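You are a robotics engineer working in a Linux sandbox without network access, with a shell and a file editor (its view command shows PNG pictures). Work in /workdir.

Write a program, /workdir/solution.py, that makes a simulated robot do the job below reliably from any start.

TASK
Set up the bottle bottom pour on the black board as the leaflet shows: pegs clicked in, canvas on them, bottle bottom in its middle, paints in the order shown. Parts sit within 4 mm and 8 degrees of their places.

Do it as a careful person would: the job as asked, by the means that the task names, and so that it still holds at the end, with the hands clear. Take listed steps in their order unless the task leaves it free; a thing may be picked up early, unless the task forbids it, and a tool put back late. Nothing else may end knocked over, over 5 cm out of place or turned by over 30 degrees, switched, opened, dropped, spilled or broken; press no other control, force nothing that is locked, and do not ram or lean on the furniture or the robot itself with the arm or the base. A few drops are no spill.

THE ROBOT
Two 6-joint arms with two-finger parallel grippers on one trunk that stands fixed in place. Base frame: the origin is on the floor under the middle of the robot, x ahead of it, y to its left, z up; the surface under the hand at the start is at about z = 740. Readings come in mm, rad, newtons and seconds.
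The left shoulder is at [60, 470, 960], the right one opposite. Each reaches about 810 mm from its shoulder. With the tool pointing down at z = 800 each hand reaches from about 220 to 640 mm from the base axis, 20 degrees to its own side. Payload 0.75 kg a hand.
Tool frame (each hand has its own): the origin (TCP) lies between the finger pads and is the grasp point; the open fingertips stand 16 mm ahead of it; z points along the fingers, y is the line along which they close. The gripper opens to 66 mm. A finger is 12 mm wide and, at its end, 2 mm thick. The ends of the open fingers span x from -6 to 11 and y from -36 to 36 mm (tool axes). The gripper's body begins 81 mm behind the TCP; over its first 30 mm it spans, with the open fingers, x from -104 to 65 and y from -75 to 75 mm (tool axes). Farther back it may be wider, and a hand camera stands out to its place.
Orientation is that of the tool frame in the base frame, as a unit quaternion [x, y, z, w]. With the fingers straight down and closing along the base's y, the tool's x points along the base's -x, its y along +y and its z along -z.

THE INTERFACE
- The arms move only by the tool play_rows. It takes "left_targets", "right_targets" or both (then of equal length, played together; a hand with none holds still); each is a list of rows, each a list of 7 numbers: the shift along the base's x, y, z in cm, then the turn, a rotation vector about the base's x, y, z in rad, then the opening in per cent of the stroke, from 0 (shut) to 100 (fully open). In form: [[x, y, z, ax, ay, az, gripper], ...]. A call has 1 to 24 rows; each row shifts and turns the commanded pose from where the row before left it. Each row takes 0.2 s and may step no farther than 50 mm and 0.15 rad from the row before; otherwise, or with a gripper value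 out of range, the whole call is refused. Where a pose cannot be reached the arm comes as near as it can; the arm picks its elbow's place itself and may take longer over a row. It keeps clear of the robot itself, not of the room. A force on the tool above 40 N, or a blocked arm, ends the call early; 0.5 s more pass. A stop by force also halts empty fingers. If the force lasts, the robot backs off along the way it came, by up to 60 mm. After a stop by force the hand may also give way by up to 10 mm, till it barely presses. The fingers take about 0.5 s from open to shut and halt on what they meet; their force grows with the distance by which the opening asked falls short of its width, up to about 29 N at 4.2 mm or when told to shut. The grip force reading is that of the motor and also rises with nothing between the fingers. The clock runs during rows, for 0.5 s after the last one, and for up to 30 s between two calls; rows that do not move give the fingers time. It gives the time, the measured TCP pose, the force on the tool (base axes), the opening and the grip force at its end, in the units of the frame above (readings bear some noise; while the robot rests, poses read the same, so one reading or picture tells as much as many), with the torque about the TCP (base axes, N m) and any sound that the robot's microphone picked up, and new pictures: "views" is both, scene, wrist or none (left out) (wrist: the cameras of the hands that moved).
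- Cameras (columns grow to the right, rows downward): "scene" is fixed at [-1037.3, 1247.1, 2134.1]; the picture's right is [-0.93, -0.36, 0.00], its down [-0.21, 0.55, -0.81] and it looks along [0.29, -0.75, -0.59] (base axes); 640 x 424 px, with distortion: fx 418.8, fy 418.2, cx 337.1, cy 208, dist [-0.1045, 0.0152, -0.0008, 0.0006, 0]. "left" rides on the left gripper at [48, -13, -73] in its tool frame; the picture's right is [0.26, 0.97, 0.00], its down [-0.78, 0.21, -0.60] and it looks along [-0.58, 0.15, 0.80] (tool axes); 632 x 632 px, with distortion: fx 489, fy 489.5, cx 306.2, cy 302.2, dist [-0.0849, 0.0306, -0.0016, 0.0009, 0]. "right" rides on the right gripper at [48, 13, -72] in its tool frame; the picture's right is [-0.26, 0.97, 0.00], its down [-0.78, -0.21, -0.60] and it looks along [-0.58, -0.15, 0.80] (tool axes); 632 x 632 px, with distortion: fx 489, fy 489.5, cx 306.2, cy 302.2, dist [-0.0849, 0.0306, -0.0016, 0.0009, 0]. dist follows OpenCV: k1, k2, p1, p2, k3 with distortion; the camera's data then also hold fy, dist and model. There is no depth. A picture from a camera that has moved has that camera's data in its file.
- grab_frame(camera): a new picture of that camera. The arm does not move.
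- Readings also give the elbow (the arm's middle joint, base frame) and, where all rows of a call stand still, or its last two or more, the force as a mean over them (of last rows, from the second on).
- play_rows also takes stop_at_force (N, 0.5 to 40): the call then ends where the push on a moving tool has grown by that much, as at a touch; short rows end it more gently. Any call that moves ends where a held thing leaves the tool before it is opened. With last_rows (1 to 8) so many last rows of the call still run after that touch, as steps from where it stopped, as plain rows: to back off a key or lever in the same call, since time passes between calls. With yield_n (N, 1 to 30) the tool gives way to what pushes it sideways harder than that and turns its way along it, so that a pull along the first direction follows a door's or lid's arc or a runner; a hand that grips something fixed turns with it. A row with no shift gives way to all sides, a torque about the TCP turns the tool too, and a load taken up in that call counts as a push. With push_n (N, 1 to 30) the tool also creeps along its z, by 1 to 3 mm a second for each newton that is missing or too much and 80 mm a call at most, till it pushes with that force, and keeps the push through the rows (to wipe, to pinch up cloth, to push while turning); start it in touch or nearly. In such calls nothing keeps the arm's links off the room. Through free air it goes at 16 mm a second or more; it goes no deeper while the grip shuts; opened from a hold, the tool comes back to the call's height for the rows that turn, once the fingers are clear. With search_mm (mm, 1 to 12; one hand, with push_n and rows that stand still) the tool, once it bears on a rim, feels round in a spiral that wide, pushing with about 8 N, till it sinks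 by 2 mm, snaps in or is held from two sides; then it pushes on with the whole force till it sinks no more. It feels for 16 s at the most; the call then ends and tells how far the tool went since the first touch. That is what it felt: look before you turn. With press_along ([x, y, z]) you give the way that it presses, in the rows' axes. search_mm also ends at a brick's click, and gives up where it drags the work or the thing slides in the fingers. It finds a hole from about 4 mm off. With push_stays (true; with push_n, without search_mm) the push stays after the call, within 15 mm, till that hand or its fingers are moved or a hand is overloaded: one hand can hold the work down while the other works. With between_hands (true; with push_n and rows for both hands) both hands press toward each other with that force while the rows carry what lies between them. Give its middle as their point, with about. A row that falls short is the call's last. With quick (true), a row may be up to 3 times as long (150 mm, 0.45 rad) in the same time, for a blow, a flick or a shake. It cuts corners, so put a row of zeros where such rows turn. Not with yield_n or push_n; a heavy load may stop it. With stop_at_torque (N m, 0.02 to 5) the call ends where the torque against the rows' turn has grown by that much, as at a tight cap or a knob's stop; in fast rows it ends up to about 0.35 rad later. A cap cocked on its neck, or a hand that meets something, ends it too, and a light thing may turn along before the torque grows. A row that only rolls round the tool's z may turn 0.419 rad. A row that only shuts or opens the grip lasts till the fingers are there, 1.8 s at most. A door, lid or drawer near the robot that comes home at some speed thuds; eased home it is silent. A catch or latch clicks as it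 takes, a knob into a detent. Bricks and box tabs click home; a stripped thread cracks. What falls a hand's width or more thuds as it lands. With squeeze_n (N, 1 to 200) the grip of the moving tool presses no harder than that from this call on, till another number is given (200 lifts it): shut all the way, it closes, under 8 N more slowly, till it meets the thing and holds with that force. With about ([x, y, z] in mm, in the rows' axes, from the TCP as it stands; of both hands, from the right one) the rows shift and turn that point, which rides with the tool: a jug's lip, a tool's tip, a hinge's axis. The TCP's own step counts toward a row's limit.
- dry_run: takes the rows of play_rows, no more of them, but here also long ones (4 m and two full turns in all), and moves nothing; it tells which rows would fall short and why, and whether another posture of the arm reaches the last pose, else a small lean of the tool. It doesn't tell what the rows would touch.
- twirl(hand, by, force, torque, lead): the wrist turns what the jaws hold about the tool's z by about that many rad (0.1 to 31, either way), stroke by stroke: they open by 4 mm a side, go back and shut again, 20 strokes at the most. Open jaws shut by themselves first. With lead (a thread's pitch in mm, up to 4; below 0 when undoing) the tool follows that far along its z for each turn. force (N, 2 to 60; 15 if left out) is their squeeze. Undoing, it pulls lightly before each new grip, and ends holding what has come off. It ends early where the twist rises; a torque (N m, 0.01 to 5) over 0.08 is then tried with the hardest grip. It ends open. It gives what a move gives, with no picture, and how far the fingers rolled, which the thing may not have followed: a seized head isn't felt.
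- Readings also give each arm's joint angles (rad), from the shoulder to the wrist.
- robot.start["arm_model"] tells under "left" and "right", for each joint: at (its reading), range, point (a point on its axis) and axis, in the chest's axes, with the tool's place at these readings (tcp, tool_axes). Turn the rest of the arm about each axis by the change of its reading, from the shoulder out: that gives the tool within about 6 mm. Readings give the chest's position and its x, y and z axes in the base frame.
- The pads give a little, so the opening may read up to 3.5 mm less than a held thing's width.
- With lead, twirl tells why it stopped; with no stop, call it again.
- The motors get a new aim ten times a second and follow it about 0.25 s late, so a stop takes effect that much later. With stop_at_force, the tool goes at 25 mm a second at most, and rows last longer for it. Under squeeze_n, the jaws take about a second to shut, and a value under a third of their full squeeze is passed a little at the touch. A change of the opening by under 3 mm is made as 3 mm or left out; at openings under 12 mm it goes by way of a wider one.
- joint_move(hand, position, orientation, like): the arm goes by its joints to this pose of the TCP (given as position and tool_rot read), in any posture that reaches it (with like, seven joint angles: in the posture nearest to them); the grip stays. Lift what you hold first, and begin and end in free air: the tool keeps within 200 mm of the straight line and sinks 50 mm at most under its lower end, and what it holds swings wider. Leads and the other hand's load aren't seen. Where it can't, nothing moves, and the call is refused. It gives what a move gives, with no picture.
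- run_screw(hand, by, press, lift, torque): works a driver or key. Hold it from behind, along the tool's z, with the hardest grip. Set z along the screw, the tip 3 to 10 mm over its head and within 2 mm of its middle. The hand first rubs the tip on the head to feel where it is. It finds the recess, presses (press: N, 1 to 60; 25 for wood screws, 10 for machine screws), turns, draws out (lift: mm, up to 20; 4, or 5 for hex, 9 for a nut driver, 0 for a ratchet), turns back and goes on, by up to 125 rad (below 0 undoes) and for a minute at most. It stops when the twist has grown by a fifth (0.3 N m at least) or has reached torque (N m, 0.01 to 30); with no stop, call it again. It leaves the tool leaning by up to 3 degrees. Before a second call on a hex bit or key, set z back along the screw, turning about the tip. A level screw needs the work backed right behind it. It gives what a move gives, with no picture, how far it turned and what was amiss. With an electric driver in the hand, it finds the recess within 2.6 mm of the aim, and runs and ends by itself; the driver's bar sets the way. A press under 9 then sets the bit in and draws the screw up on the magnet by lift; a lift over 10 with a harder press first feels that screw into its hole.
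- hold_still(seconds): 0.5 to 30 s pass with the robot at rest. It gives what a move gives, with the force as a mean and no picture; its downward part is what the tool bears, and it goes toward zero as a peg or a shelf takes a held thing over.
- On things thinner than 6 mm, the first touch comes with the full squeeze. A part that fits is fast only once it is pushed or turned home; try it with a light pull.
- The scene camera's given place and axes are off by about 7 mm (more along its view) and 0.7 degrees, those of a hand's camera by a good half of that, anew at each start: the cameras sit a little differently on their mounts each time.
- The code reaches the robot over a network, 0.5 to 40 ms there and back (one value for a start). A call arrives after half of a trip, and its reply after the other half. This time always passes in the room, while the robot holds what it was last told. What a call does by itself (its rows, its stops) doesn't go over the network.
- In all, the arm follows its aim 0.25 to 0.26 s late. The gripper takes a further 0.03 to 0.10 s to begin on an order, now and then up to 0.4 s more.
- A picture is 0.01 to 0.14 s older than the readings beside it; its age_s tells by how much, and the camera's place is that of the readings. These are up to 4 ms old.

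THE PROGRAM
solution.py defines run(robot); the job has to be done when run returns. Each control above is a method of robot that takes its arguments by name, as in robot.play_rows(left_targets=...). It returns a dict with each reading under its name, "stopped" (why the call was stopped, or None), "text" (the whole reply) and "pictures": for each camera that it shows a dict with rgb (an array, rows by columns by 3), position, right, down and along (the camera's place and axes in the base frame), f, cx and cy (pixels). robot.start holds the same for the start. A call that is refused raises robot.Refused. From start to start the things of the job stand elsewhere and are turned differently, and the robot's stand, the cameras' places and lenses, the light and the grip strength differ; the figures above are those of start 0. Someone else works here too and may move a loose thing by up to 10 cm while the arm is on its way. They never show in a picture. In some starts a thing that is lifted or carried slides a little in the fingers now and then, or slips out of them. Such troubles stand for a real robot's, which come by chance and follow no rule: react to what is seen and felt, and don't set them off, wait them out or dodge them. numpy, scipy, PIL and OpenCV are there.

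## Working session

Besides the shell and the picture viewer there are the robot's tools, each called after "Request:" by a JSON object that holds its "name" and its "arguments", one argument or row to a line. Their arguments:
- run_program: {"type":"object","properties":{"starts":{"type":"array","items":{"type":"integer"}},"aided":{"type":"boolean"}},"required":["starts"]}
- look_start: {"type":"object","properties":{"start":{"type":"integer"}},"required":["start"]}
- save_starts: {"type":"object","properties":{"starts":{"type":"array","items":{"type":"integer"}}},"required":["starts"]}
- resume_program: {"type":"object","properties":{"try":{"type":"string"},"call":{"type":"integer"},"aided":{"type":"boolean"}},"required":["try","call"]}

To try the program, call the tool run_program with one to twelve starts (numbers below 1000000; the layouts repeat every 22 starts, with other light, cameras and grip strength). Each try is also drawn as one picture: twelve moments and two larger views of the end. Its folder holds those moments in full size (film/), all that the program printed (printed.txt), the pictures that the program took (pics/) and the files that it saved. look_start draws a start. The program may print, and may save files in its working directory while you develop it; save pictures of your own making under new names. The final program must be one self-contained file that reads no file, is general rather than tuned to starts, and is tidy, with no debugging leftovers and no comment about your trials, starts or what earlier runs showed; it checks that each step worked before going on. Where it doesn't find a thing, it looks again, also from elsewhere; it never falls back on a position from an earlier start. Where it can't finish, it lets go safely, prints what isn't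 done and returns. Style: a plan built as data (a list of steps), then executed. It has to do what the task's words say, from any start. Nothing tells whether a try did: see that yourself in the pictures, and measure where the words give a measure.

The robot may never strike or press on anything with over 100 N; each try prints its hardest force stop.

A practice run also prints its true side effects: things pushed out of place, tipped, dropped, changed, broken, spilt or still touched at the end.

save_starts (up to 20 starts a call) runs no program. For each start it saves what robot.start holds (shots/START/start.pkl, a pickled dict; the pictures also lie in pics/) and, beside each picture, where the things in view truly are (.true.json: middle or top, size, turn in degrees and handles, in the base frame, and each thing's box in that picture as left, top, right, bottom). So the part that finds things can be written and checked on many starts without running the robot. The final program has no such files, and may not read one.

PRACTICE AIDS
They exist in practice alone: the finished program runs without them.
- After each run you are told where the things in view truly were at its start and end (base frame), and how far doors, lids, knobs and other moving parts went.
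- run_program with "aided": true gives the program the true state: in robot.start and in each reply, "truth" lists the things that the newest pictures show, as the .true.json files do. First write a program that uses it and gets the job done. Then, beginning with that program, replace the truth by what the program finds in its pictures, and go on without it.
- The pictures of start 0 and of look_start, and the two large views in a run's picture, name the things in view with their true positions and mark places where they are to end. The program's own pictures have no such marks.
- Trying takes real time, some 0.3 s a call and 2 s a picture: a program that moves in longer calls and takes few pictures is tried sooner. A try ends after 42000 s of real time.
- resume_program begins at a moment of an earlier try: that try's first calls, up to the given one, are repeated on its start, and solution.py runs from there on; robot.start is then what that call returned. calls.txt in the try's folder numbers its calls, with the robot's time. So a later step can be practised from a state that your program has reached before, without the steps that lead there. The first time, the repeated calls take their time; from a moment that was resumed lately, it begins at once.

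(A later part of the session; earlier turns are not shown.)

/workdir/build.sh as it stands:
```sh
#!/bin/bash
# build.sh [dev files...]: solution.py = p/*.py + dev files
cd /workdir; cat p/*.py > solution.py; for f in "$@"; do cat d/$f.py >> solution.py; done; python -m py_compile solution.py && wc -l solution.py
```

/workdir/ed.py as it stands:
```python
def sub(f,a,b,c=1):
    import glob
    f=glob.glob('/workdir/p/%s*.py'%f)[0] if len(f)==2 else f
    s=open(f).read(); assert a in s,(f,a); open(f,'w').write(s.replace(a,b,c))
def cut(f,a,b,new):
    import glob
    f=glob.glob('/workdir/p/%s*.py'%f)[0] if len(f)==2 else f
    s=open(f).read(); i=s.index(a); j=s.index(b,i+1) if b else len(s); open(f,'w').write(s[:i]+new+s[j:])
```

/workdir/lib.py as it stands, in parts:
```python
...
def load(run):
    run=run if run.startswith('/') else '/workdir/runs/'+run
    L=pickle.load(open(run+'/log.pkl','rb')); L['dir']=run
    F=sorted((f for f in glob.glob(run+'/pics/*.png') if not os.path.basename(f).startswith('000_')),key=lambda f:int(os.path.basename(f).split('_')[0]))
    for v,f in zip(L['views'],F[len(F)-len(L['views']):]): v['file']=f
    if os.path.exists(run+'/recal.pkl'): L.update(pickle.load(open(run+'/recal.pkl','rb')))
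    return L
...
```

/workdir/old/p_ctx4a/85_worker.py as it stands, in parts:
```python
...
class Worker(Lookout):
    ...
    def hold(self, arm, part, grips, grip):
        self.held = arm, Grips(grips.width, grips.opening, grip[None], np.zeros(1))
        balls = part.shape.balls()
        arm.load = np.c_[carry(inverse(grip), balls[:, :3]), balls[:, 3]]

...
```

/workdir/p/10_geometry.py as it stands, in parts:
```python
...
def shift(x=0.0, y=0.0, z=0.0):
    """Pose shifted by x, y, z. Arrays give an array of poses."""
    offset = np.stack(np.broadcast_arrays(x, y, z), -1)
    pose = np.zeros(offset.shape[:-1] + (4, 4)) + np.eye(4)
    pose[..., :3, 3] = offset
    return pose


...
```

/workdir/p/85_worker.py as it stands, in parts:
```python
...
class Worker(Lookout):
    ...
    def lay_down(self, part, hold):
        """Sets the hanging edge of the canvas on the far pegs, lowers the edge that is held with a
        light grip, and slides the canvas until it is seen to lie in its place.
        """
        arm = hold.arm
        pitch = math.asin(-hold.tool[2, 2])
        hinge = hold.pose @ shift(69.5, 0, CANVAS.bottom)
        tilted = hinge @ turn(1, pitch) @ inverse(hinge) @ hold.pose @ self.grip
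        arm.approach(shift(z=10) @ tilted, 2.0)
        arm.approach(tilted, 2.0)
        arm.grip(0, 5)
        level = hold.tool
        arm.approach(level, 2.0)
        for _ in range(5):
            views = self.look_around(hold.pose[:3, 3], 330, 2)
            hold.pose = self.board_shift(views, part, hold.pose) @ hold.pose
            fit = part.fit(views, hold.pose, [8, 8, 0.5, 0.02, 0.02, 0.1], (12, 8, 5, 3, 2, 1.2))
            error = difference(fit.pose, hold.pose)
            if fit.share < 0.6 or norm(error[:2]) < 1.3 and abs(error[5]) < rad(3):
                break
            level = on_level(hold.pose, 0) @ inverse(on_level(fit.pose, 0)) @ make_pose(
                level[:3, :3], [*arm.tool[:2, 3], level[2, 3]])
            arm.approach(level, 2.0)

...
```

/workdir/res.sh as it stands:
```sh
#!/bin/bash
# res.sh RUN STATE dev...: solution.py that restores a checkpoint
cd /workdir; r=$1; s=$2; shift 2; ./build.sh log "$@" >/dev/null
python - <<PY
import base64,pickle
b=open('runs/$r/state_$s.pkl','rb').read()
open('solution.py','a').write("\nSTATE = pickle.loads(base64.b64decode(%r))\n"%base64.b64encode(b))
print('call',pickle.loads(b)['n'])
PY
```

```bash
cd /workdir && cat p/80_lookout.py; cat d/log.py d/trace.py d/full.py; cat chk.py
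```

```text
# ------------------------------------------------------------------------------ looking

MIDDLE = np.array([480, 0, TABLE])
# Rounds of views over the left half of the table, mirrored for the right half: the x and y looked
# at, and the tilt and azimuth of the camera in degrees.
SURVEY = [[(370, 220, 8, 0), (370, 450, 8, 0), (620, 450, 22, 0), (620, 220, 22, 0),
           (480, 340, 40, 0), (480, 340, 40, -80), (480, 340, 40, 70), (450, 30, 20, -50)],
          [(280, 100, 12, -90), (270, 340, 15, -90), (400, 620, 15, 30), (650, 600, 30, 20),
           (730, 340, 35, -10), (640, 60, 30, -40), (520, 250, 30, -40), (480, 420, 25, 140)]]
# Sides from which to look at a place: the swing from the arm's own side and the tilts, in degrees.
ASPECTS = [(-55, (25, 35)), (55, (25, 35)), (0, (8, 15, 25)), (180, (15, 25)), (0, (45, 55))]
# Views toward the leaflet: the y looked at, and the distance and tilt of the camera.
LEAFLET_VIEWS = [(0, 480, 60), (-120, 420, 55), (120, 420, 55)]


class Lookout:
    """Moves the arms about, one at a time, and keeps the scene up to date with their cameras."""

    def __init__(self, robot):
        self.arms = [Arm(robot, hand) for hand in SIDES]
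        self.scene, self.parked, self.surveyed = None, set(), False
        self.board_state = 'known'

    def blocks(self, arm):
        """What an arm has to keep clear of: the things on the table and the other arm."""
        return (self.scene.blocks() if self.surveyed else UNKNOWN) + self.other(arm).body(30)

    def other(self, arm):
        return self.arms[arm is self.arms[0]]

    def park(self, arm):
        if arm not in self.parked:
            rest = shift(330, arm.foot[1, 3], 1010) @ pointing(0, 0.3)
            arm.travel(arm.solve(rest, 1), self.blocks(arm))
            self.parked.add(arm)

    def make_way(self, arm):
        """Parks the other arm, unless it holds something."""
        if not len(self.other(arm).load):
            self.park(self.other(arm))

    def go(self, arm, q):
        self.make_way(arm)
        self.parked.discard(arm)
        arm.travel(q, self.blocks(arm))

    def view(self, arm, target, distances, azimuths, tilts):
        """A list with a picture of the target from the handiest of these directions, if any."""
        self.make_way(arm)
        options = arm.viewpoints(target, distances, azimuths, tilts)
        q = arm.easiest(options, self.blocks(arm) + UNKNOWN[:1])
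        if q is None:
            return []
        arm.grip(STROKE)
        self.go(arm, q)
        return [arm.photograph()]

    def look_around(self, target, distance, count):
        """Pictures of a place from several sides, taken by the arm that is nearer or at work."""
        arm = min((arm for arm in self.arms if not len(arm.load)),
                  key=lambda arm: norm(target[:2] - arm.foot[:2, 3]) + 150 * (arm in self.parked))
        views = []
        for swing, tilts in ASPECTS:
            if len(views) < count:
                azimuths = arm.azimuth_of(target) + rad(swing + np.array([-15, 0, 15]))
                views += self.view(arm, target, [distance, 1.2 * distance], azimuths, rad(tilts))
        return views

    def find_board(self, arm):
        """Seeks the black board ahead. Returns its rough pose and a sighting of it."""
        for offset, tilt in itertools.product(((0, 0), (0, -110), (0, 110), (110, 0)), (15, 28)):
            target = AHEAD + [*offset, 0]
            for view in self.view(arm, target, [430, 400], [arm.azimuth_of(target)], rad([tilt])):
                fit = board_as_seen(view, shift(*target), math.pi)
                if fit:
                    return on_level(fit.pose, BOARD_TOP), sighting(arm, view, fit)
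        raise Trouble('the black board is not to be seen')

    def calibrate(self):
        """Both arms look at the board from many postures, which tells their errors and its pose."""
        for arm in self.arms:
            self.park(arm)
        board, first = self.find_board(self.arms[0])
        sightings = {arm: [] for arm in self.arms}
        sightings[self.arms[0]].append(first)
        for arm in self.arms:
            for q in varied_postures(arm, board[:3, 3], 13, UNKNOWN):
                self.go(arm, q)
                view = arm.photograph()
                fit = board_as_seen(view, board, rad(10))
                if fit:
                    sightings[arm].append(sighting(arm, view, fit))
                    if len(sightings[arm]) in (3, 6):
                        board, _ = calibrate(self.arms, sightings, board)
            board, misses = calibrate(self.arms, sightings, board)
            if len(sightings[arm]) < 7 or np.median(misses) > 0.003:
                raise Trouble(f'the {arm.hand} arm could not be calibrated')
        self.scene = Scene(board)

    def sweep(self, places):
        views = []
        for arm in sorted(self.arms, key=lambda arm: arm in self.parked):
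            side = SIDES[arm.hand]
            for x, y, tilt, azimuth in places:
                views += self.view(arm, np.array([x, y * side, TABLE + 10]), [370, 400],
                                   rad(azimuth * side + np.array([-10, 10])), rad([tilt]))
        return views

    def claim(self, part, fits):
        """Gives a part the best of these fits that no other part stands in the way of."""
        fits = [fit for fit in fits if self.scene.vacant(part, fit.pose[:3, 3])]
        if fits:
            part.pose = self.scene.rested(part, best_fit(fits).pose)
        return bool(fits)

    def survey(self):
        """Finds the trays and all parts, with more pictures for as long as something is missing."""
        scene, views = self.scene, []
        for places in SURVEY:
            views += self.sweep(places)
            scene.trays = find_trays(views)
            for part in scene.parts:
                if part.pose is None:
                    self.claim(part, part.find(self.scene, views, MIDDLE, 700))
            if len(scene.trays) == 2 and all(part.pose is not None for part in scene.parts):
                break
        if len(scene.trays) < 2 or scene.canvas.pose is None:
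            raise Trouble('the wooden boards or the canvas are not to be seen')
        scene.add_stand()
        self.surveyed = True

    def read_leaflet(self):
        """Finds the leaflet and returns the order of the paints that it shows."""
        views = []
        for y, distance, tilt in LEAFLET_VIEWS:
            for arm in sorted(self.arms, key=lambda arm: arm in self.parked):
                azimuths = rad(np.array([-15, -25]) * SIDES[arm.hand])
                views += self.view(arm, np.array([760, y, 850]), [distance], azimuths, rad([tilt]))
            fit = find_leaflet(views)
            order = fit and paint_order(views, fit.pose)
            if order:
                self.scene.add_leaflet(fit.pose)
                return order
        raise Trouble('the leaflet cannot be read')

    def locate(self, part):
        """Finds a lost part: close to where it was last seen, then farther and farther around."""
        views = []
        for distance, reach, count in ((210 + part.shape.radius, 50, 2), (380, 170, 3)):
            views += self.look_around(part.whereabouts, distance, count)
            if self.claim(part, part.find(self.scene, views, part.whereabouts, reach)):
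                return
        for places in SURVEY:
            views += self.sweep(places)
            if self.claim(part, part.find(self.scene, views, MIDDLE, 700)):
                return
        raise Stuck(f'the {part.name} is nowhere to be seen')

    def confirm(self, part, views, pose):
        """Gives a part the pose at which the views show it, which has to be close to this one.

        A hand that comes for the canvas sees it edge-on, and so shifts it only if it has to.
        """
        for scale in (0.15, 1) if part is self.scene.canvas and len(views) == 1 else (1,):
            freedom = [4 * scale, 4 * scale, 0.7, 0.1 * scale, 0.1 * scale, 0.15 * scale ** 2]
            fit = part.fit(views, pose, freedom, (5, 3, 2, 1.2, 1.2), self.scene.floor(pose))
            if fit.share > 0.68:
                break
        astray = norm(difference(fit.pose, pose)[:3]) > 5.5 + part.shape.radius / 15
        if fit.share < part.least_share or fit.hits < 12 or astray:
            part.lose(pose)
            raise Trouble(f'the {part.name} is not where it was thought to be')
        part.pose = self.scene.rested(part, fit.pose)

    def track_board(self, views, covers=()):
        """Follows the board by what the views show of its markings."""
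        scene = self.scene
        fit = fit_markings(views, scene.board, [2, 2, 0, 0, 0, 0.005], (3, 2, 1.2),
                           [*scene.things(), *covers])
        if fit.in_sight >= 25 and fit.share > 0.6:
            scene.move_board(fit.pose)
        elif fit.in_sight >= 25 and fit.share < 0.4 and self.board_state == 'known':
            self.board_state = 'lost'
            raise Trouble('the black board is not where it was thought to be')

    def locate_board(self):
        scene = self.scene
        for arm in self.arms:
            self.park(arm)
        views = self.look_around(scene.board[:3, 3], 400, 3)
        yaws = heading(scene.board[:, 0]) + rad(np.arange(-40, 41, 2.5))
        guesses = [scene.board] + [seek_markings(view, scene.board, yaws) for view in views]
        fit = best_fit(fit_markings(views, on_level(guess, BOARD_TOP), [20, 20, 0, 0, 0, 0.1],
                                    (7, 5, 3, 1.5, 1.5), []) for guess in guesses)
        if fit.share < 0.35:
            raise Trouble('the black board is not to be seen')
        scene.move_board(fit.pose)
        self.board_state = 'just seen'


# ---- development only: log of all calls
import pickle, time as _time, traceback, base64, io, os
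np.set_printoptions(precision=1, suppress=True, linewidth=170)
_LOG = open('dev.txt', 'w')
def say(*a): print(*a, file=_LOG, flush=True)
class Spy:
    def __init__(s, robot):
        s._r = robot; s.start = robot.start; s.Refused = robot.Refused; s.log = []; s.views = []; s.tag = ''; s.n = 0; s.states = {}
    def __getattr__(s, name):
        f = getattr(s._r, name)
        def call(**k):
            s.n += 1
            try: r = f(**k)
            except s.Refused as e: say('#%d REFUSED' % s.n, name, str(e)[:200]); raise
            s.log.append((name, k, {a: b for a, b in r.items() if a != 'pictures'}, s.n, s.tag))
            extra = [l for l in r['text'].split('\n') if l.strip() and not l.startswith(('time', 'left_', 'right_', 'chest', 'picture', 'truth')) and 'allow a turn' not in l and 'stops so far' not in l]
            if name != 'grab_frame' and (extra or r['stopped']): say('   #%d' % s.n, r['stopped'], '|'.join(extra)[:300])
            return r
        return call
    def save(s, **extra):
        pickle.dump(dict(log=s.log, views=s.views, start={a: b for a, b in s.start.items() if a != 'pictures'}, **extra), open('log.pkl', 'wb'))
def _photograph(arm):
    r = arm.robot.grab_frame(camera=arm.hand); picture = r['pictures'][arm.hand]
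    arm.robot.views.append(dict(hand=arm.hand, q=arm.q.copy(), gap=arm.gap, errors=arm.errors.copy(), tag=arm.robot.tag, call=arm.robot.n, truth=r.get('truth'),
                                meta={a: b for a, b in picture.items() if a != 'rgb'}))
    v = View(picture, arm.tool, arm.mount, arm.gap); v.number = len(arm.robot.views) - 1; v.truth = r.get('truth'); return v
Arm.photograph = _photograph
def fmt(d): return '[%.1f %.1f %.1f | %.1f %.1f %.1f]' % (*d[:3], *np.degrees(d[3:]))
def state_of(w):
    return dict(n=w.arms[0].robot.n, arms=[dict(errors=a.errors, aim=a.aim, trim=a.trim, opening=a.opening) for a in w.arms], parked=[a.hand for a in w.parked],
                board=w.scene.board, trays=w.scene.trays, stand=w.scene.stand, clicked=[p.clicked for p in w.scene.pegs], fixtures=[(b.pose, b.half) for b in w.scene.fixtures], poses=[p.pose for p in w.scene.parts], order=getattr(w, 'order', None))
def checkpoint(w, name):
    say('== checkpoint', name, 'call', w.arms[0].robot.n); pickle.dump(state_of(w), open('state_%s.pkl' % name.replace(' ', '_'), 'wb'))
def restore(w, S):
    for a, d in zip(w.arms, S['arms']): vars(a).update(d)
    w.arms[0].robot.n = S['n']; w.parked = {a for a in w.arms if a.hand in S['parked']}; w.scene = Scene(S['board']); w.scene.trays = S['trays']; w.surveyed = True
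    w.scene.fixtures = [Block(*b) for b in S['fixtures']]; w.order = S['order']; w.scene.leaflet = w.scene.fixtures[0]
    w.scene.stand = S.get('stand', S['fixtures'][2][0])
    for p, c in zip(w.scene.pegs, S.get('clicked', [])): p.clicked = c
    for p, P in zip(w.scene.parts, S['poses']): p.pose = P
MOVES = []
def _rec(name):
    f = getattr(Arm, name)
    def g(a, *x, **k):
        q0, aim0 = a.q.copy(), a.aim.copy(); r = f(a, *x, **k)
        MOVES.append(dict(kind=name, hand=a.hand, q0=q0, aim0=aim0, aims=np.array(x[0]) if x else None, aim=a.aim.copy(), q=a.q.copy(), n=a.robot.n, F=a.reply[a.hand + '_force'], t=a.reply['time'], opts=k)); return r
    setattr(Arm, name, g)
_rec('play'); _rec('swing')
def traced(cls, name, show):
    f = getattr(cls, name)
    def g(self, *a, **k):
        try: r = f(self, *a, **k)
        except Trouble:
            t = show(self, 'FAIL', *a, **k)
            if t: say(t)
            raise
        t = show(self, r, *a, **k)
        if t: say(t)
        return r
    setattr(cls, name, g)
def force(a): return np.array(a.reply[a.hand + '_force']).round()
VERBOSE = False
traced(Arm, 'glide', lambda a, r, goal, *x, **k: VERBOSE and '    #%d glide err %s F%s gap %.1f' % (a.robot.n, fmt(difference(a.tool, goal)), force(a), a.gap))
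traced(Arm, 'press', lambda a, r, goal, f: '  #%d press %d %s F%s' % (a.robot.n, f, difference(a.tool, goal)[:3], force(a)))
traced(Arm, 'grip', lambda a, r, o, *x, **k: o == 0 and '  #%d shut gap %.1f' % (a.robot.n, a.gap))
traced(Arm, 'approach', lambda a, r, goal, tol: (VERBOSE or norm(difference(a.tool, goal)[:3]) > tol + 0.3) and '  #%d approach err %s' % (a.robot.n, fmt(difference(a.tool, goal))))
LAST = []
_fit = Part.fit
def fit(*a, **k):
    r = _fit(*a, **k)
    if a[4][0] == 12 and a[1]: say('  v%d lying %s %d/%d' % (a[1][0].number, fmt(difference(r.pose, a[2])), r.hits, r.in_sight))
    LAST.append(r); del LAST[:-8]; return r
Part.fit = fit
def _confirmed(w, r, part, views, pose):
    for v in views: w.arms[0].robot.views[v.number]['part'] = (part.name, LAST[-1].pose)
    return '  v%d confirm %s %s %d/%d' % (views[0].number if views else -1, r or '', fmt(difference(LAST[-1].pose, pose)), LAST[-1].hits, LAST[-1].in_sight)
traced(Lookout, 'confirm', _confirmed)
_inspect = Worker.inspect_grip
def inspect(w, part):
    before = inverse(w.grip); V = _inspect(w, part); f = best_fit(LAST[1:]); g = LAST[0]; say('  v%d in hand %s %d/%d (slid %d/%d) gap %.1f' % (len(w.arms[0].robot.views) - 1, fmt(difference(inverse(w.grip), before)), g.hits, g.in_sight, f.hits, f.in_sight, w.held[0].gap)); w.arms[0].robot.views[-1].update({'held': (part.name, inverse(w.grip))} if part.name != 'canvas' else {'part': ('canvas', w.held[0].tool @ inverse(w.grip))}); return V
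Worker.inspect_grip = inspect
_marks = fit_markings
def fit_markings(views, guess, freedom, spans, covers):
    f = _marks(views, guess, freedom, spans, covers); d = difference(f.pose, guess)
    if views and covers and (VERBOSE or f.in_sight >= 25 and (f.share < 0.75 or norm(d[:3]) > 1)): say('  v%d board %s %d/%d' % (views[0].number, fmt(d), f.hits, f.in_sight))
    return f
def describe(h): return '%s g%d tilt %.0f cost %.1f' % (h.arm.hand, h.grips.width, 180 - np.degrees(lean(h.tool)), h.cost)
traced(Worker, 'locate', lambda w, r, part: part.pose is not None and '  v%d located %s lean %.0f' % (len(w.arms[0].robot.views) - 1, part.pose[:3, 3], np.degrees(lean(part.pose))))
_plan_move = plan_move
def plan_move(scene, arms, part, goal, held=None, regrip=False):
    a, b = _plan_move(scene, arms, part, goal, held, regrip); say(' plan', part.name, 'held' if held else describe(a), '->', describe(b), 'GOAL' if norm(b.pose[:3, 3] - goal[:3, 3]) < 1 else b.pose[:3, 3].round()); return a, b
def report(trouble): say('!!', trouble)
_Worker, _run = Worker, run
def wrap_tag(cls, name, tag, after=None):
    f = getattr(cls, name)
    def g(w, *a):
        w.arms[0].robot.tag = tag; t = _time.time(); r = f(w, *a)
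        if after: after(w, r, *a)
        return r
    setattr(cls, name, g)
wrap_tag(Lookout, 'calibrate', 'cal'); wrap_tag(Lookout, 'read_leaflet', 'leaflet', lambda w, r: setattr(w, 'order', r))
def _ready(w, r):
    for p in w.scene.parts: say(p.name, p.pose is not None and (p.pose[:3, 3], np.degrees(lean(p.pose)).round()))
    checkpoint(w, 'ready')
wrap_tag(Lookout, 'survey', 'survey', _ready)
DONE = set()
def _done(w, r, step):
    if step.part.name not in DONE:
        DONE.add(step.part.name); say('miss', np.round(step.part.miss(w.scene.board @ step.place), 2)); checkpoint(w, step.part.name)
wrap_tag(Worker, 'work_on', 'work', _done)
def run(robot):
    global Worker
    robot = Spy(robot); W = []; init = _Worker.__init__
    def keep(w, r):
        init(w, r); W.append(w)
        if 'STATE' in globals():
            restore(w, STATE); w.calibrate = w.survey = lambda: None; w.read_leaflet = lambda: w.order
    _Worker.__init__ = keep
    try: _run(robot)
    except Exception: say(traceback.format_exc()); print(traceback.format_exc()[-400:])
    finally:
        w = W[0]; say('END', _time.process_time()); robot.save(moves=MOVES, errors={a.hand: a.errors for a in w.arms}, board=w.scene and w.scene.board)
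"""chk.py RUNGLOB: troubles and true final errors"""
from lib import *
import collections,re
for r in runs(sys.argv[1]):
    D=open(r+'/dev.txt').read().split('\n'); L=pickle.load(open(r+'/log.pkl','rb')); T={}; pegs=[]
    for v in L['views']:
        for t in v['truth'] or []:
            T[t['name']]=t
    n=int(r.split('start')[1]); o='%s L%d calls %d views %d '%(os.path.basename(r),n%22,L['log'][-1][3],len(L['views']))
    if 'black pouring board' in T:
        B=T['black pouring board']; F=inverse(shift(*B['centre'][:2],761)@turn(2,rad(B['yaw'])))
        G={'small blank canvas':(0,-52,32.5),'small bottle bottom':(0,-52,53.5),**{p+' paint pot':(58*(k-2),100,14) for k,p in enumerate(('navy','white','turquoise','green','yellow'))}}
        o+='err '+' '.join('%.1f'%norm(carry(F,T[k]['centre'])-g) if k in T else '?' for k,g in G.items())
    print(o,'snaps',sum('heard: snap' in d for d in D),'|',open(r+'/printed.txt').read().strip()[-150:].replace('\n',' '))
    C=collections.Counter(d[3:] for d in D if d.startswith('!!'))
    for k,c in C.items(): print('     ',c,k)
    for d in D:
        if 'heard' in d and 'snap' not in d: print('     ',d.strip()[:150])
```

```bash
cd /workdir && cat runs/039_start81/dev.txt | cut -c1-170; cat lib.py; cat t8.py | head -30
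```

```text
miss [0.7 0. ]
== checkpoint peg 1 call 558
miss [0.6 0. ]
== checkpoint peg 2 call 558
miss [0.7 0. ]
== checkpoint peg 3 call 558
miss [0.5 0. ]
== checkpoint peg 4 call 558
 plan canvas left g17 tilt 68 cost 2.2 -> left g17 tilt 66 cost 2.4 GOAL
  v0 confirm  [0.5 -0.1 0.3 | -0.3 0.7 -0.1] 66/72
  v1 confirm  [0.4 0.4 0.1 | 0.1 0.0 -0.0] 63/71
  v2 confirm  [0.5 0.1 -0.2 | 0.0 0.0 -0.0] 64/72
  #576 shut gap 21.3
  v3 in hand [-2.7 0.7 2.5 | -1.0 -1.0 0.7] 161/174 (slid 159/174) gap 16.1
  v5 in hand [-3.2 1.3 3.1 | 0.5 -2.5 -0.6] 257/274 (slid 254/274) gap 16.1
  #604 shut gap 16.9
  #616 approach err [0.5 -1.3 2.9 | -0.5 0.4 0.3]
  v6 lying [1.7 -4.7 -0.1 | -0.0 -0.2 0.3] 262/282
  #630 approach err [1.7 -1.1 2.5 | -0.5 0.1 0.5]
  v8 lying [1.7 -0.9 -0.3 | 0.0 -0.3 -0.0] 267/282
  #644 approach err [1.4 -0.8 2.4 | -0.4 0.1 0.4]
  v10 lying [1.7 -0.9 -0.5 | 0.0 -0.2 -0.0] 268/282
  #658 approach err [1.6 -0.6 2.8 | -0.4 -0.1 0.4]
  v12 lying [1.4 -1.0 -0.2 | -0.2 -0.3 0.1] 262/282
  #672 approach err [1.5 -0.8 2.8 | -0.3 -0.3 0.3]
  v14 lying [1.3 -0.6 0.0 | -0.1 -0.3 -0.2] 266/282
  #686 approach err [1.6 -0.5 2.8 | -0.3 -0.1 0.4]
  v16 confirm  [1.4 -0.9 -0.2 | 0.1 -0.3 -0.2] 261/271
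miss [1.7 0. ]
== checkpoint canvas call 701
 plan bottle bottom right g57 tilt 10 cost 0.1 -> right g57 tilt 10 cost 1.4 GOAL
  v18 confirm  [0.2 0.4 -0.0 | 0.5 1.0 0.1] 49/49
  v19 confirm  [0.2 0.1 -0.0 | 0.2 -1.3 0.0] 48/48
  v20 confirm  [0.0 -0.1 -0.0 | 0.1 -0.1 0.1] 45/46
  #716 shut gap 54.1
  v21 in hand [-1.1 0.2 -0.6 | -0.2 -0.1 -0.1] 46/46 (slid 45/46) gap 54.1
  v22 in hand [-0.2 -0.1 -0.0 | -0.5 -0.2 -0.3] 45/46 (slid 45/46) gap 54.1
  v23 in hand [-0.1 0.0 0.1 | -0.4 -0.2 -0.3] 45/46 (slid 45/46) gap 54.1
  v24 confirm  [0.7 0.2 -0.6 | -0.3 -0.2 -0.6] 86/88
miss [1.6 0. ]
== checkpoint bottle bottom call 744
 plan navy paint right g47 tilt 29 cost 0.1 -> right g47 tilt 30 cost 0.1 [400.  72. 787.]
  v26 confirm  [-0.5 -0.5 -0.1 | 0.3 1.3 -0.0] 53/55
  v27 confirm  [-0.0 0.2 -0.3 | -0.3 -0.4 0.0] 62/67
  v28 confirm  [0.1 0.4 -0.7 | 0.1 0.0 0.0] 64/68
  #758 shut gap 44.2
  v29 in hand [-0.1 0.3 -1.1 | -0.5 0.2 0.3] 53/56 (slid 53/55) gap 44.2
  v30 in hand [-5.8 0.0 4.1 | 0.4 -23.3 0.0] 14/56 (slid 55/58) gap 44.7
!! the navy paint has slid in the fingers
  v31 in hand [-0.1 0.0 0.0 | -0.0 -0.1 0.0] 55/58 (slid 55/58) gap 44.7
 plan navy paint held -> right g47 tilt 7 cost 0.3 [ 400. -168.  787.]
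  v32 in hand [0.2 -0.0 -0.6 | 0.1 0.0 -0.0] 42/58 (slid 43/58) gap 44.7
  v33 in hand [0.1 -0.0 0.0 | 0.0 0.1 -0.0] 46/58 (slid 46/58) gap 44.7
  v34 confirm  [0.6 0.4 -0.4 | -0.7 0.5 0.0] 112/125
 plan navy paint left g47 tilt 48 cost 1.2 -> left g47 tilt 47 cost 0.7 GOAL
  v36 confirm  [-0.1 0.8 -0.2 | 1.7 0.5 -0.0] 36/38
  v37 confirm  [-0.9 2.5 -0.5 | 1.8 1.1 -0.0] 21/28
  v38 confirm  [-0.3 0.7 -0.8 | -1.1 -1.2 -0.0] 35/35
  #811 shut gap 45.2
  v39 in hand [-3.5 0.2 3.9 | -0.2 -0.2 0.2] 19/27 (slid 25/27) gap 45.2
  v40 in hand [-0.4 -0.3 0.3 | 0.6 0.1 -0.7] 22/27 (slid 23/29) gap 45.0
  #825 approach err [-0.8 -0.0 -2.6 | 0.3 0.1 -0.0]
  v41 in hand [-0.2 0.2 0.4 | 0.0 0.0 -0.0] 21/28 (slid 23/28) gap 45.0
  #829 approach err [3.5 -2.3 12.1 | -0.8 -0.9 0.5]
!! something is in the way of the left hand
  v42 in hand [0.8 0.3 0.1 | -0.2 -0.2 0.2] 17/29 (slid 22/33) gap 45.0
 plan navy paint held -> left g47 tilt 47 cost 0.7 GOAL
  v43 in hand [0.1 -0.1 0.0 | -0.3 0.1 0.3] 22/28 (slid 25/29) gap 45.0
  v44 in hand [0.3 0.1 -0.2 | -0.4 0.1 0.4] 25/28 (slid 25/27) gap 45.0
  v45 board [0.1 1.1 0.0 | 0.0 0.0 0.1] 142/143
  v45 confirm  [-0.6 -0.8 0.1 | 1.5 3.2 0.0] 105/115
miss [1.  0.1]
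== checkpoint navy paint call 855
 plan white paint right g47 tilt 44 cost 0.5 -> right g47 tilt 44 cost 1.6 GOAL
  v47 confirm  [0.4 -1.0 -0.2 | -0.0 -0.9 0.0] 22/24
  v48 confirm  [0.6 -1.1 -0.1 | 0.1 0.9 0.0] 35/36
  v49 confirm  [-1.0 2.3 -0.6 | -0.2 0.3 -0.0] 43/43
  #874 shut gap 45.0
  v50 in hand [0.8 -0.1 -0.4 | 0.6 -0.1 -0.5] 31/34 (slid 29/33) gap 45.0
  v51 in hand [0.2 0.2 0.1 | 0.1 -0.2 -0.1] 27/34 (slid 29/35) gap 45.0
  v52 in hand [-0.0 -0.0 -0.0 | 0.5 0.0 -0.5] 31/34 (slid 31/34) gap 45.0
  v53 confirm  [0.3 -0.6 -0.4 | -0.3 0.8 0.0] 60/67
miss [0.8 0. ]
== checkpoint white paint call 899
 plan turquoise paint right g47 tilt 39 cost 0.4 -> right g47 tilt 38 cost 0.5 GOAL
  v55 confirm  [1.4 -0.9 -0.2 | -0.9 -1.9 0.0] 51/51
  v56 confirm  [0.4 -0.3 -0.1 | 0.1 0.4 -0.0] 60/62
  v57 confirm  [-0.9 0.6 -0.6 | 0.3 0.8 -0.0] 44/46
  #918 shut gap 45.8
  v58 in hand [-0.9 -0.2 0.4 | 0.1 -0.6 -0.1] 35/38 (slid 35/38) gap 45.8
  v59 in hand [-0.0 0.4 0.1 | 0.2 0.0 -0.1] 31/37 (slid 30/37) gap 45.8
  v60 in hand [0.1 0.1 -0.0 | 0.3 -0.2 -0.2] 31/37 (slid 31/37) gap 45.8
  v61 confirm  [-0.3 0.2 -0.2 | -1.2 1.7 -0.0] 103/114
miss [0.4 0. ]
== checkpoint turquoise paint call 943
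 plan green paint right g47 tilt 30 cost 0.1 -> right g47 tilt 30 cost 0.1 GOAL
  v63 confirm  [0.8 -0.9 -0.1 | -1.0 -0.5 0.0] 53/57
  v64 confirm  [-0.4 -0.6 -0.1 | 0.3 0.3 -0.0] 63/65
  v65 confirm  [-0.3 1.9 -0.7 | 0.6 0.0 0.0] 65/68
  #960 shut gap 45.2
  v66 in hand [-0.5 -0.9 -0.5 | 2.6 -0.6 -1.5] 52/59 (slid 57/59) gap 44.7
  v67 in hand [0.2 0.0 -0.2 | 0.1 0.1 -0.1] 52/58 (slid 52/58) gap 44.7
  v68 in hand [0.2 -0.1 -0.3 | 0.3 -0.0 -0.1] 52/57 (slid 50/57) gap 44.7
  v69 confirm  [-1.1 -0.2 -0.7 | -0.5 0.7 0.0] 105/113
miss [1.3 0. ]
== checkpoint green paint call 983
 plan yellow paint right g47 tilt 20 cost 0.0 -> right g47 tilt 20 cost 0.0 GOAL
  v71 confirm  [0.9 -0.7 -0.1 | -0.7 -1.4 0.0] 49/62
  v72 confirm  [-0.0 0.2 -0.6 | 0.4 0.5 -0.0] 65/73
  v73 confirm  [-0.4 0.4 -0.7 | 0.1 -0.0 0.0] 68/69
  #998 shut gap 44.7
  v74 in hand [0.0 -0.1 -0.1 | 0.5 -0.2 -0.2] 55/58 (slid 56/58) gap 44.7
  v75 in hand [0.2 0.1 -0.4 | -0.0 -0.1 0.0] 51/57 (slid 51/57) gap 44.7
  v76 in hand [-0.0 -0.1 -0.1 | 0.2 -0.2 -0.1] 46/57 (slid 45/57) gap 44.7
  v77 confirm  [0.6 0.2 -0.5 | -0.7 0.8 -0.0] 111/115
miss [0.8 0. ]
== checkpoint yellow paint call 1022
  v79 confirm  [0.1 0.2 -0.4 | 0.1 -0.1 0.1] 474/483
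  v79 confirm  [-0.3 0.1 -0.1 | 0.5 0.1 -0.4] 172/176
  v79 confirm  [1.0 -0.3 -0.4 | -2.3 -2.2 0.1] 206/225
  v79 confirm  [0.3 0.6 -0.5 | 0.0 -0.5 0.0] 107/118
  v79 confirm  [0.3 0.6 -0.1 | 0.5 -0.1 -0.0] 157/171
  v79 confirm  [-0.2 0.3 1.0 | 0.5 0.4 -0.0] 122/129
  v79 confirm  [-0.6 0.4 0.3 | 0.8 1.2 -0.0] 150/156
END 61.946045386
import glob,pickle,sys,json,os,time
for _f in sorted(glob.glob('/workdir/p/*.py')): exec(compile(open(_f).read(),_f,'exec'))
np.set_printoptions(precision=2, suppress=True, linewidth=200)
def runs(n): return sorted(glob.glob(f'/workdir/runs/{n}'))
def load(run):
    run=run if run.startswith('/') else '/workdir/runs/'+run
    L=pickle.load(open(run+'/log.pkl','rb')); L['dir']=run
    F=sorted((f for f in glob.glob(run+'/pics/*.png') if not os.path.basename(f).startswith('000_')),key=lambda f:int(os.path.basename(f).split('_')[0]))
    for v,f in zip(L['views'],F[len(F)-len(L['views']):]): v['file']=f
    if os.path.exists(run+'/recal.pkl'): L.update(pickle.load(open(run+'/recal.pkl','rb')))
    return L
def fake_arm(hand,errors):
    a=Arm.__new__(Arm); a.hand=hand; a.foot=shift(*SHOULDERS[hand]); a.errors=errors; a.load=np.zeros((0,4)); a.opening=66.; a.failures=[]; return a
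def view_of(L,v,final=True):
    a=fake_arm(v['hand'],L['errors'][v['hand']] if final else v['errors'])
    f=v['file']
    w=View(dict(v['meta'],rgb=cv2.imread(f)[...,::-1]),a.tool_at(v['q']),a.mount,v['gap']); w.tool=a.tool_at(v["q"]); w.hand=v['hand']; w.file=f; return w
def views_of(L,tag,hand=None): return [view_of(L,v) for v in L['views'] if v['tag']==tag and hand in (None,v['hand'])]
def tile(ims,cols,scale=1,out='v/a.png'):
    ims=[cv2.resize(np.ascontiguousarray(i),None,fx=scale,fy=scale,interpolation=cv2.INTER_AREA if scale<1 else cv2.INTER_CUBIC) if scale!=1 else i for i in ims]
    h=max(i.shape[0] for i in ims); w=max(i.shape[1] for i in ims); o=np.zeros((-(-len(ims)//cols)*h,cols*w,3),np.uint8)
    for k,i in enumerate(ims):
        i=np.nan_to_num(i).clip(0,255).astype(np.uint8); i=i if i.ndim==3 else np.dstack([i]*3)
        o[k//cols*h:k//cols*h+i.shape[0],k%cols*w:k%cols*w+i.shape[1]]=i
    cv2.imwrite('/workdir/'+out,o[...,::-1])
def dots(im,px,col=(0,255,0),r=1):
    for u in px:
        if np.isfinite(u).all() and abs(u).max()<5000: cv2.circle(im,tuple(np.round(u*8).astype(int)),r*4,col,-1,cv2.LINE_AA,3)
    return im
def colour(rgb): return rgb
def truths(L):
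    T={}
    for t in list(L['start'].get('truth') or [])+[t for v in L['views'] for t in (v['truth'] or [])]:
        k=(t['name'],)+tuple(t['centre'])
        if not any(o[0]==k[0] and norm(np.subtract(o[1:],k[1:]))<8 for o in T): T[k]=t
    B=[t for t in T.values() if 'black' in t['name']][0]
    A=L['board']@inverse(shift(B['centre'][0],B['centre'][1],761)@turn(2,rad(B['yaw'])))
    return [dict(t,at=carry(A,t['centre']),yw=rad(t['yaw'])+heading(A[:,0])) for t in T.values()]
def plane(view,pose,w,h,res,gridstep=None):
    x,y=np.meshgrid(np.arange(-w,w,res),np.arange(h,-h,-res)); im=np.nan_to_num(view.read(colour,carry(pose,np.stack([x,y,0*x],-1)))).clip(0,255).astype(np.uint8)
    return gridded(im,w,h,res,gridstep) if gridstep else im
def gridded(im,w,h,res,g):
    im=np.ascontiguousarray(np.nan_to_num(im).clip(0,255).astype(np.uint8))
    for a in np.arange(-(w//g)*g,w,g):
        for b in np.arange(-(h//g)*g,h,g): cv2.circle(im,(round((a+w)/res),round((h-b)/res)),2 if a%(5*g)==0 and b%(5*g)==0 else 1,(255,0,255) if a==0 or b==0 else (0,200,0),-1)
    return im
def surveys(): return [r for r in runs('01[012]_*') if not r.endswith('start40')]
def tpose(t): return shift(*t['at'])@turn(2,t['yw'])@turn(1,rad(t['tilt']))
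def pmap(f,items):
    import multiprocessing as mp
    with mp.Pool(2) as P: return P.map(f,items,1)
from lib import *
def scene_of(run,state='ready'):
    D=pickle.load(open('/workdir/runs/%s/state_%s.pkl'%(run,state),'rb')); S=Scene(D['board']); S.trays=D['trays']; S.stand=D.get('stand'); S.fixtures=[Block(*b) for b in D['fixtures']]; S.leaflet=S.fixtures[0]
    for p,P in zip(S.parts,D['poses']): p.pose=P
    return S,[fake_arm(h,a['errors']) for h,a in zip(SIDES,D['arms'])]
if __name__=='__main__':
  for s in (53,58):
    run='035_start%d'%s; L=load(run); S,_=scene_of(run); V=views_of(L,'survey')[:16]; p=S.pots['white']
    pts=S.surface(p,MIDDLE,700,5)+21*Z; votes=cv2.GaussianBlur(vote(V,*p.paint,pts),(0,0),2)
    sp=spots(V,*p.paint,pts,30); print(np.c_[sp,clearance(sp[:,None],0,S.things())].round().astype(int).tolist())
    cv2.imwrite('v/%s.png'%'ab'[s==58],cv2.resize((votes*255).astype(np.uint8),None,fx=2.5,fy=2.5))
  cv2.imwrite('v/a.png',np.hstack([cv2.imread('v/a.png'),cv2.imread('v/b.png')]))
```

```bash
cd /workdir && python - <<'E'
from ed import *
sub('85',"        level = hold.tool\n","        level = shift(z=3) @ hold.tool\n")
sub('/workdir/lib.py',"a.failures=[]; return a","a.failures=[]; a.q=np.array([0,0,1.9,0,1.2,0.]); return a")
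E
sed -n '/checkpoint navy/,$p' runs/038_start74/dev.txt | cut -c1-150 | head -40; ./res.sh 038_start74 navy_paint trace full
```

```text
== checkpoint navy paint call 814
 plan white paint right g47 tilt 1 cost 0.0 -> right g47 tilt 0 cost 0.0 [376. -72. 787.]
  v151 confirm  [-0.1 0.1 -0.2 | -0.2 0.9 0.0] 40/41
  v152 confirm  [-0.2 0.1 -0.2 | 0.3 -0.3 -0.0] 43/46
  v153 confirm  [0.2 -0.2 -0.3 | -0.0 -0.1 -0.0] 42/44
  #833 shut gap 44.0
  v154 in hand [-0.2 -0.4 0.3 | 0.2 -0.0 0.0] 36/36 (slid 36/36) gap 44.0
  v155 in hand [0.0 0.0 -0.0 | 0.0 0.0 0.0] 36/36 (slid 36/36) gap 44.0
  v156 in hand [0.0 0.0 -0.1 | 0.0 -0.0 -0.0] 36/36 (slid 36/36) gap 44.0
  v157 confirm  [0.9 -0.4 -1.2 | -0.4 0.2 -0.0] 69/78
 plan white paint left g47 tilt 30 cost 0.1 -> left g47 tilt 30 cost 0.1 GOAL
  v159 confirm  [-1.0 0.3 -0.2 | 0.6 0.3 -0.0] 25/25
  v160 confirm  [-0.5 0.7 -0.1 | 0.5 0.4 -0.0] 33/36
  v161 confirm  [0.7 -0.8 -0.4 | -0.5 0.1 0.0] 35/36
  #878 shut gap 45.1
   #879 stopped in row 9 (left hand): the held thing left the tool; the commanded pose is now the measured one stopped in row 9 (left hand): the held 
!! the white paint has slipped from the fingers
!! the white paint is nowhere to be seen
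!! the white paint is nowhere to be seen
!! the white paint is nowhere to be seen
!! the white paint is nowhere to be seen
END 211.414345045
call 814
```

Request:
{"name": "resume_program", "arguments": {
  "try": "038_start74",
  "call": 814,
  "aided": true
}}

```text
start 74: the program ran to its end; ended at 1950 s after 758 calls; force stops 0; side effects: bp white on the floor; picture: runs/040_start74/film.png
truly, at the start (base frame, mm): black pouring board middle [498.0, 50.0, 750.0], turned -90.0 degrees; small blank canvas middle [539.0, 379.0, 787.0], turned -86.0 degrees; small bottle bottom middle [336.0, -211.0, 759.0], turned -93.0 degrees; navy paint pot middle [651.0, -402.0, 760.0], turned -20.0 degrees; white paint pot middle [499.0, -164.0, 775.0], turned -37.0 degrees; turquoise paint pot middle [579.0, -339.0, 775.0], turned -87.0 degrees; green paint pot middle [606.0, -198.0, 775.0], turned 138.0 degrees; yellow paint pot middle [499.0, -259.0, 775.0], turned -169.0 degrees; red peg middle [411.0, 365.0, 758.0], turned 68.0 degrees; red peg middle [418.0, 318.0, 758.0], turned 28.0 degrees; red peg middle [353.0, 239.0, 757.0], turned -97.0 degrees; red peg middle [579.0, 258.0, 750.0], turned -78.0 degrees; paint pot board middle [500.0, -257.0, 744.0], turned -86.0 degrees; canvas board middle [489.0, 376.0, 759.0], turned -86.0 degrees
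truly, at the end (base frame, mm): black pouring board middle [498.0, 50.0, 750.0], turned -90.0 degrees; small blank canvas middle [449.0, 48.0, 793.0], turned -3.0 degrees; navy paint pot middle [599.0, 165.0, 775.0], turned 83.0 degrees; turquoise paint pot middle [579.0, -339.0, 775.0], turned -87.0 degrees; green paint pot middle [606.0, -198.0, 775.0], turned 138.0 degrees; yellow paint pot middle [499.0, -259.0, 775.0], turned -169.0 degrees; canvas board middle [489.0, 376.0, 759.0], turned -86.0 degrees; paint pot board middle [500.0, -257.0, 744.0], turned -86.0 degrees
Giving up: the white paint cannot be set in place.
Not in place: white paint, turquoise paint, green paint, yellow paint.
```

```bash
cd /workdir && sed -n '/checkpoint navy/,$p' runs/040_start74/dev.txt | cut -c1-190 | head -70
```

```text
== checkpoint navy paint call 814
 plan white paint right g47 tilt 1 cost 0.0 -> right g47 tilt 0 cost 0.0 [376. -72. 787.]
  v0 confirm  [-0.3 0.4 -0.1 | -0.0 0.7 0.0] 41/43
  v1 confirm  [0.1 -0.2 -0.1 | 0.2 -0.0 -0.0] 44/46
  v2 confirm  [-0.3 0.4 -0.1 | -0.1 -0.1 -0.0] 40/42
  #830 shut gap 45.5
  v3 in hand [-0.3 -0.5 1.9 | 1.0 -0.4 0.0] 33/36 (slid 35/36) gap 45.5
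  v4 in hand [-0.1 -0.0 0.3 | 0.1 0.1 0.0] 34/36 (slid 34/36) gap 45.5
  v5 in hand [-0.0 -0.0 0.1 | 0.0 0.0 0.0] 34/36 (slid 34/36) gap 45.5
  v6 confirm  [1.0 -0.3 -1.0 | 0.6 -0.9 0.0] 61/78
 plan white paint left g47 tilt 30 cost 0.1 -> left g47 tilt 30 cost 0.1 GOAL
  v8 confirm  [-1.2 0.6 -0.1 | 0.0 0.6 0.0] 24/24
  v9 confirm  [0.0 -0.0 -0.0 | 0.4 1.1 0.0] 36/37
  v10 confirm  [-0.3 0.6 -0.2 | -0.7 -0.1 0.0] 35/35
  #874 shut gap 45.9
   #875 stopped in row 9 (left hand): the held thing left the tool; the commanded pose is now the measured one heard: thud, thud|stopped in row 9 (left hand): the held thing left the tool; t
!! the white paint has slipped from the fingers
!! the white paint is nowhere to be seen
!! the white paint is nowhere to be seen
!! the white paint is nowhere to be seen
!! the white paint is nowhere to be seen
END 82.678506495
```

View /workdir/runs/040_start74/film.png

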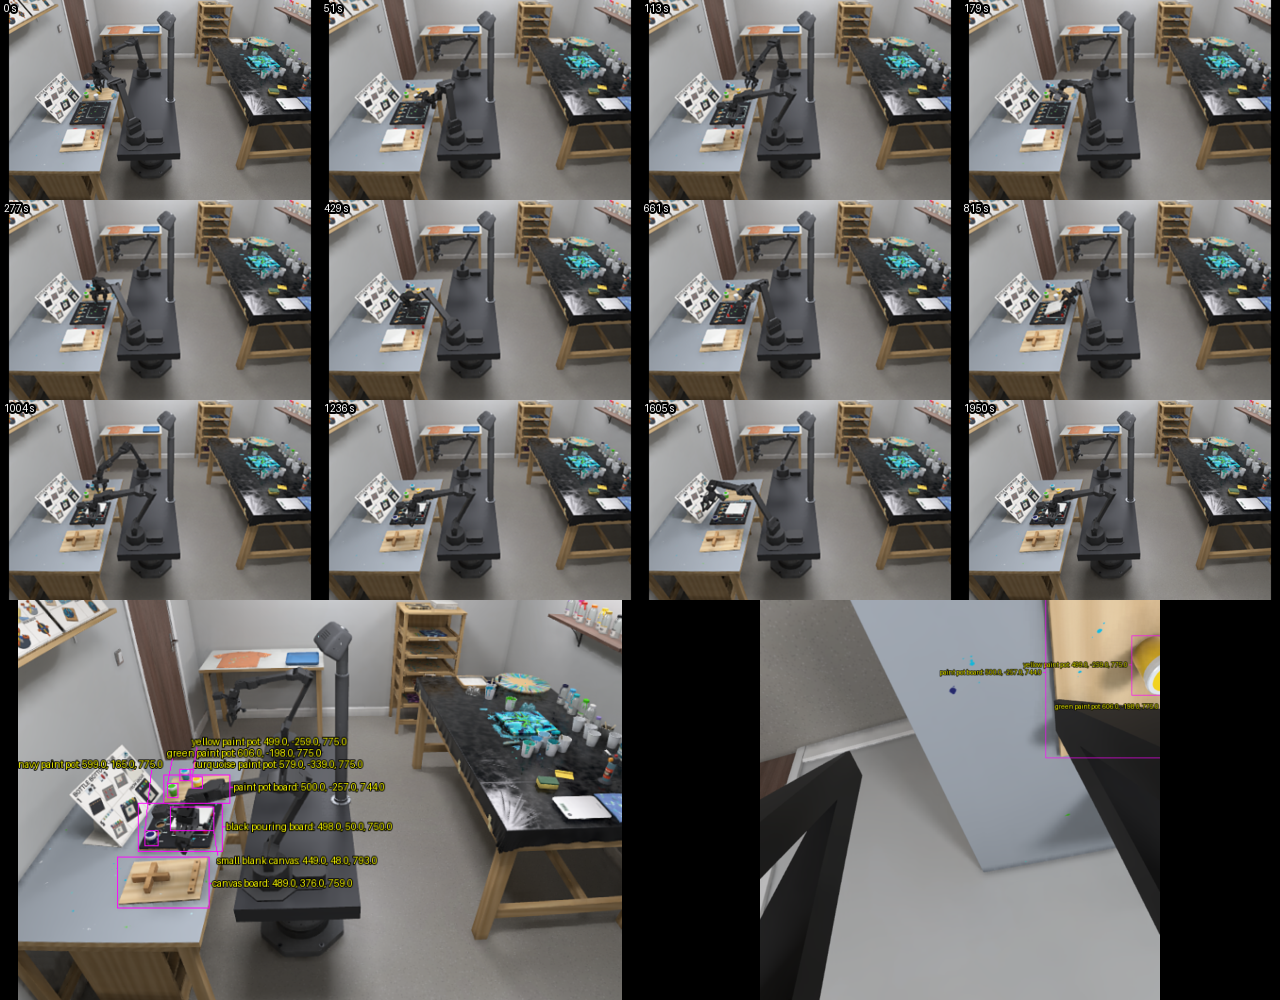

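```bash
cd /workdir && tail -8 runs/040_start74/calls.txt | cut -c1-250; python - <<'E'
from lib import *
L=load('040_start74')
for name,k,r,n,tag in L['log'][-6:]:
    print(n,name,r['time'],r['left_position'],r['right_position'],r['stopped'])
print(len(L['log']))
E
ls runs/040_start74/film
```

```text
1565 1935.7 s play_rows
1566 1937.4 s joint_move
1567 1939.0 s joint_move
1568 1939.9 s play_rows
1569 1940.0 s grab_frame
1570 1947.9 s joint_move
1571 1949.5 s joint_move
1572 1950.4 s play_rows
1567 joint_move 1939.0 [558.0, 322.7, 1013.7] [328.7, -470.7, 1008.3] None
1568 play_rows 1939.9 [558.4, 322.5, 1013.9] [328.7, -470.7, 1008.3] None
00_0s.png
01_51s.png
02_113s.png
03_179s.png
04_277s.png
05_429s.png
06_661s.png
07_815s.png
08_1004s.png
09_1236s.png
10_1605s.png
11_1950s.pngTraceback (most recent call last):
  File "<stdin>", line 4, in <module>
KeyError: 'time'
```

```bash
cd /workdir && python - <<'E'
from lib import *
L=load('040_start74')
for name,k,r,n,tag in L['log'][-7:]:
    print(n,name,r.get('time'),r.get('left_position'),r.get('right_position'),r.get('stopped'))
E
```

```text
1566 joint_move 1937.4 [478.4, 322.0, 1004.0] [328.7, -470.7, 1008.3] None
1567 joint_move 1939.0 [558.0, 322.7, 1013.7] [328.7, -470.7, 1008.3] None
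1568 play_rows 1939.9 [558.4, 322.5, 1013.9] [328.7, -470.7, 1008.3] None
1569 grab_frame None None None None
1570 joint_move 1947.9 [453.9, 413.0, 1044.2] [328.8, -470.5, 1008.7] None
1571 joint_move 1949.5 [328.4, 471.9, 1013.8] [328.7, -470.5, 1008.8] None
1572 play_rows 1950.4 [328.0, 472.2, 1013.5] [328.7, -470.6, 1008.8] None
```

View /workdir/runs/040_start74/film/11_1950s.png

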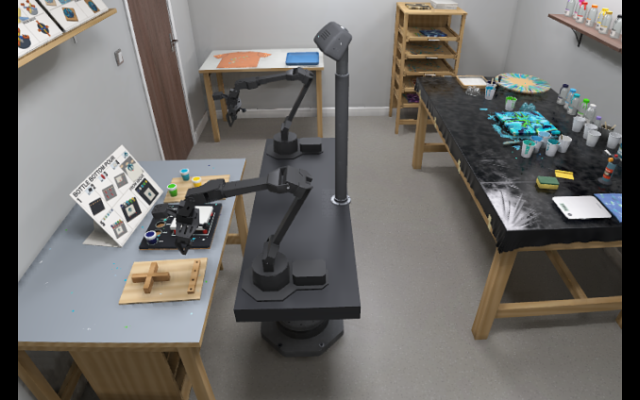

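```bash
cd /workdir && for f in runs/03[2-9]_*/dev.txt; do grep -n -B8 -A3 'slipped from' $f | grep -E 'plan|slipped|located|heard|nowhere' | sed "s|^|$(basename $(dirname $f)) |" | cut -c1-170; done
```

```text
035_start53 148- plan navy paint right g42 tilt 23 cost 0.2 -> right g42 tilt 24 cost 0.7 [340. 108. 782.]
035_start53 156:!! the navy paint has slipped from the fingers
035_start53 157-  v156 located [ 687.  -320.3  766.2] lean 1
035_start53 158- plan navy paint right g47 tilt 30 cost 0.1 -> right g47 tilt 30 cost 0.1 [340. 108. 787.]
035_start59 129- plan navy paint left g47 tilt 37 cost 0.4 -> left g47 tilt 38 cost 0.6 GOAL
035_start59 135:!! the navy paint has slipped from the fingers
035_start59 136-  v125 located [397.5  72.3 787.2] lean 1
035_start59 137- plan navy paint left g47 tilt 38 cost 0.4 -> left g47 tilt 38 cost 0.6 GOAL
035_start60 152- plan bottle bottom right g57 tilt 10 cost 0.1 -> right g57 tilt 10 cost 1.4 GOAL
035_start60 158-   #775 stopped (right hand): the held thing left the tool; the commanded pose is now the measured one heard: thud|stopped (right hand): the held thing le
035_start60 160:!! the bottle bottom has slipped from the fingers
035_start60 161-  v137 located [ 476.2 -142.6  815.9] lean 0
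035_start60 162- plan bottle bottom right g57 tilt 10 cost 1.4 -> right g57 tilt 10 cost 1.4 GOAL
036_start62 169- plan turquoise paint right g47 tilt 44 cost 0.5 -> right g47 tilt 44 cost 1.8 GOAL
036_start62 177:!! the turquoise paint has slipped from the fingers
036_start62 178-  v154 located [ 537.4 -308.2  775. ] lean 0
036_start62 179- plan turquoise paint right g47 tilt 44 cost 0.6 -> right g47 tilt 44 cost 1.8 GOAL
038_start74 193- plan white paint left g47 tilt 30 cost 0.1 -> left g47 tilt 30 cost 0.1 GOAL
038_start74 199:!! the white paint has slipped from the fingers
038_start74 200-!! the white paint is nowhere to be seen
038_start74 201-!! the white paint is nowhere to be seen
038_start74 202-!! the white paint is nowhere to be seen
```

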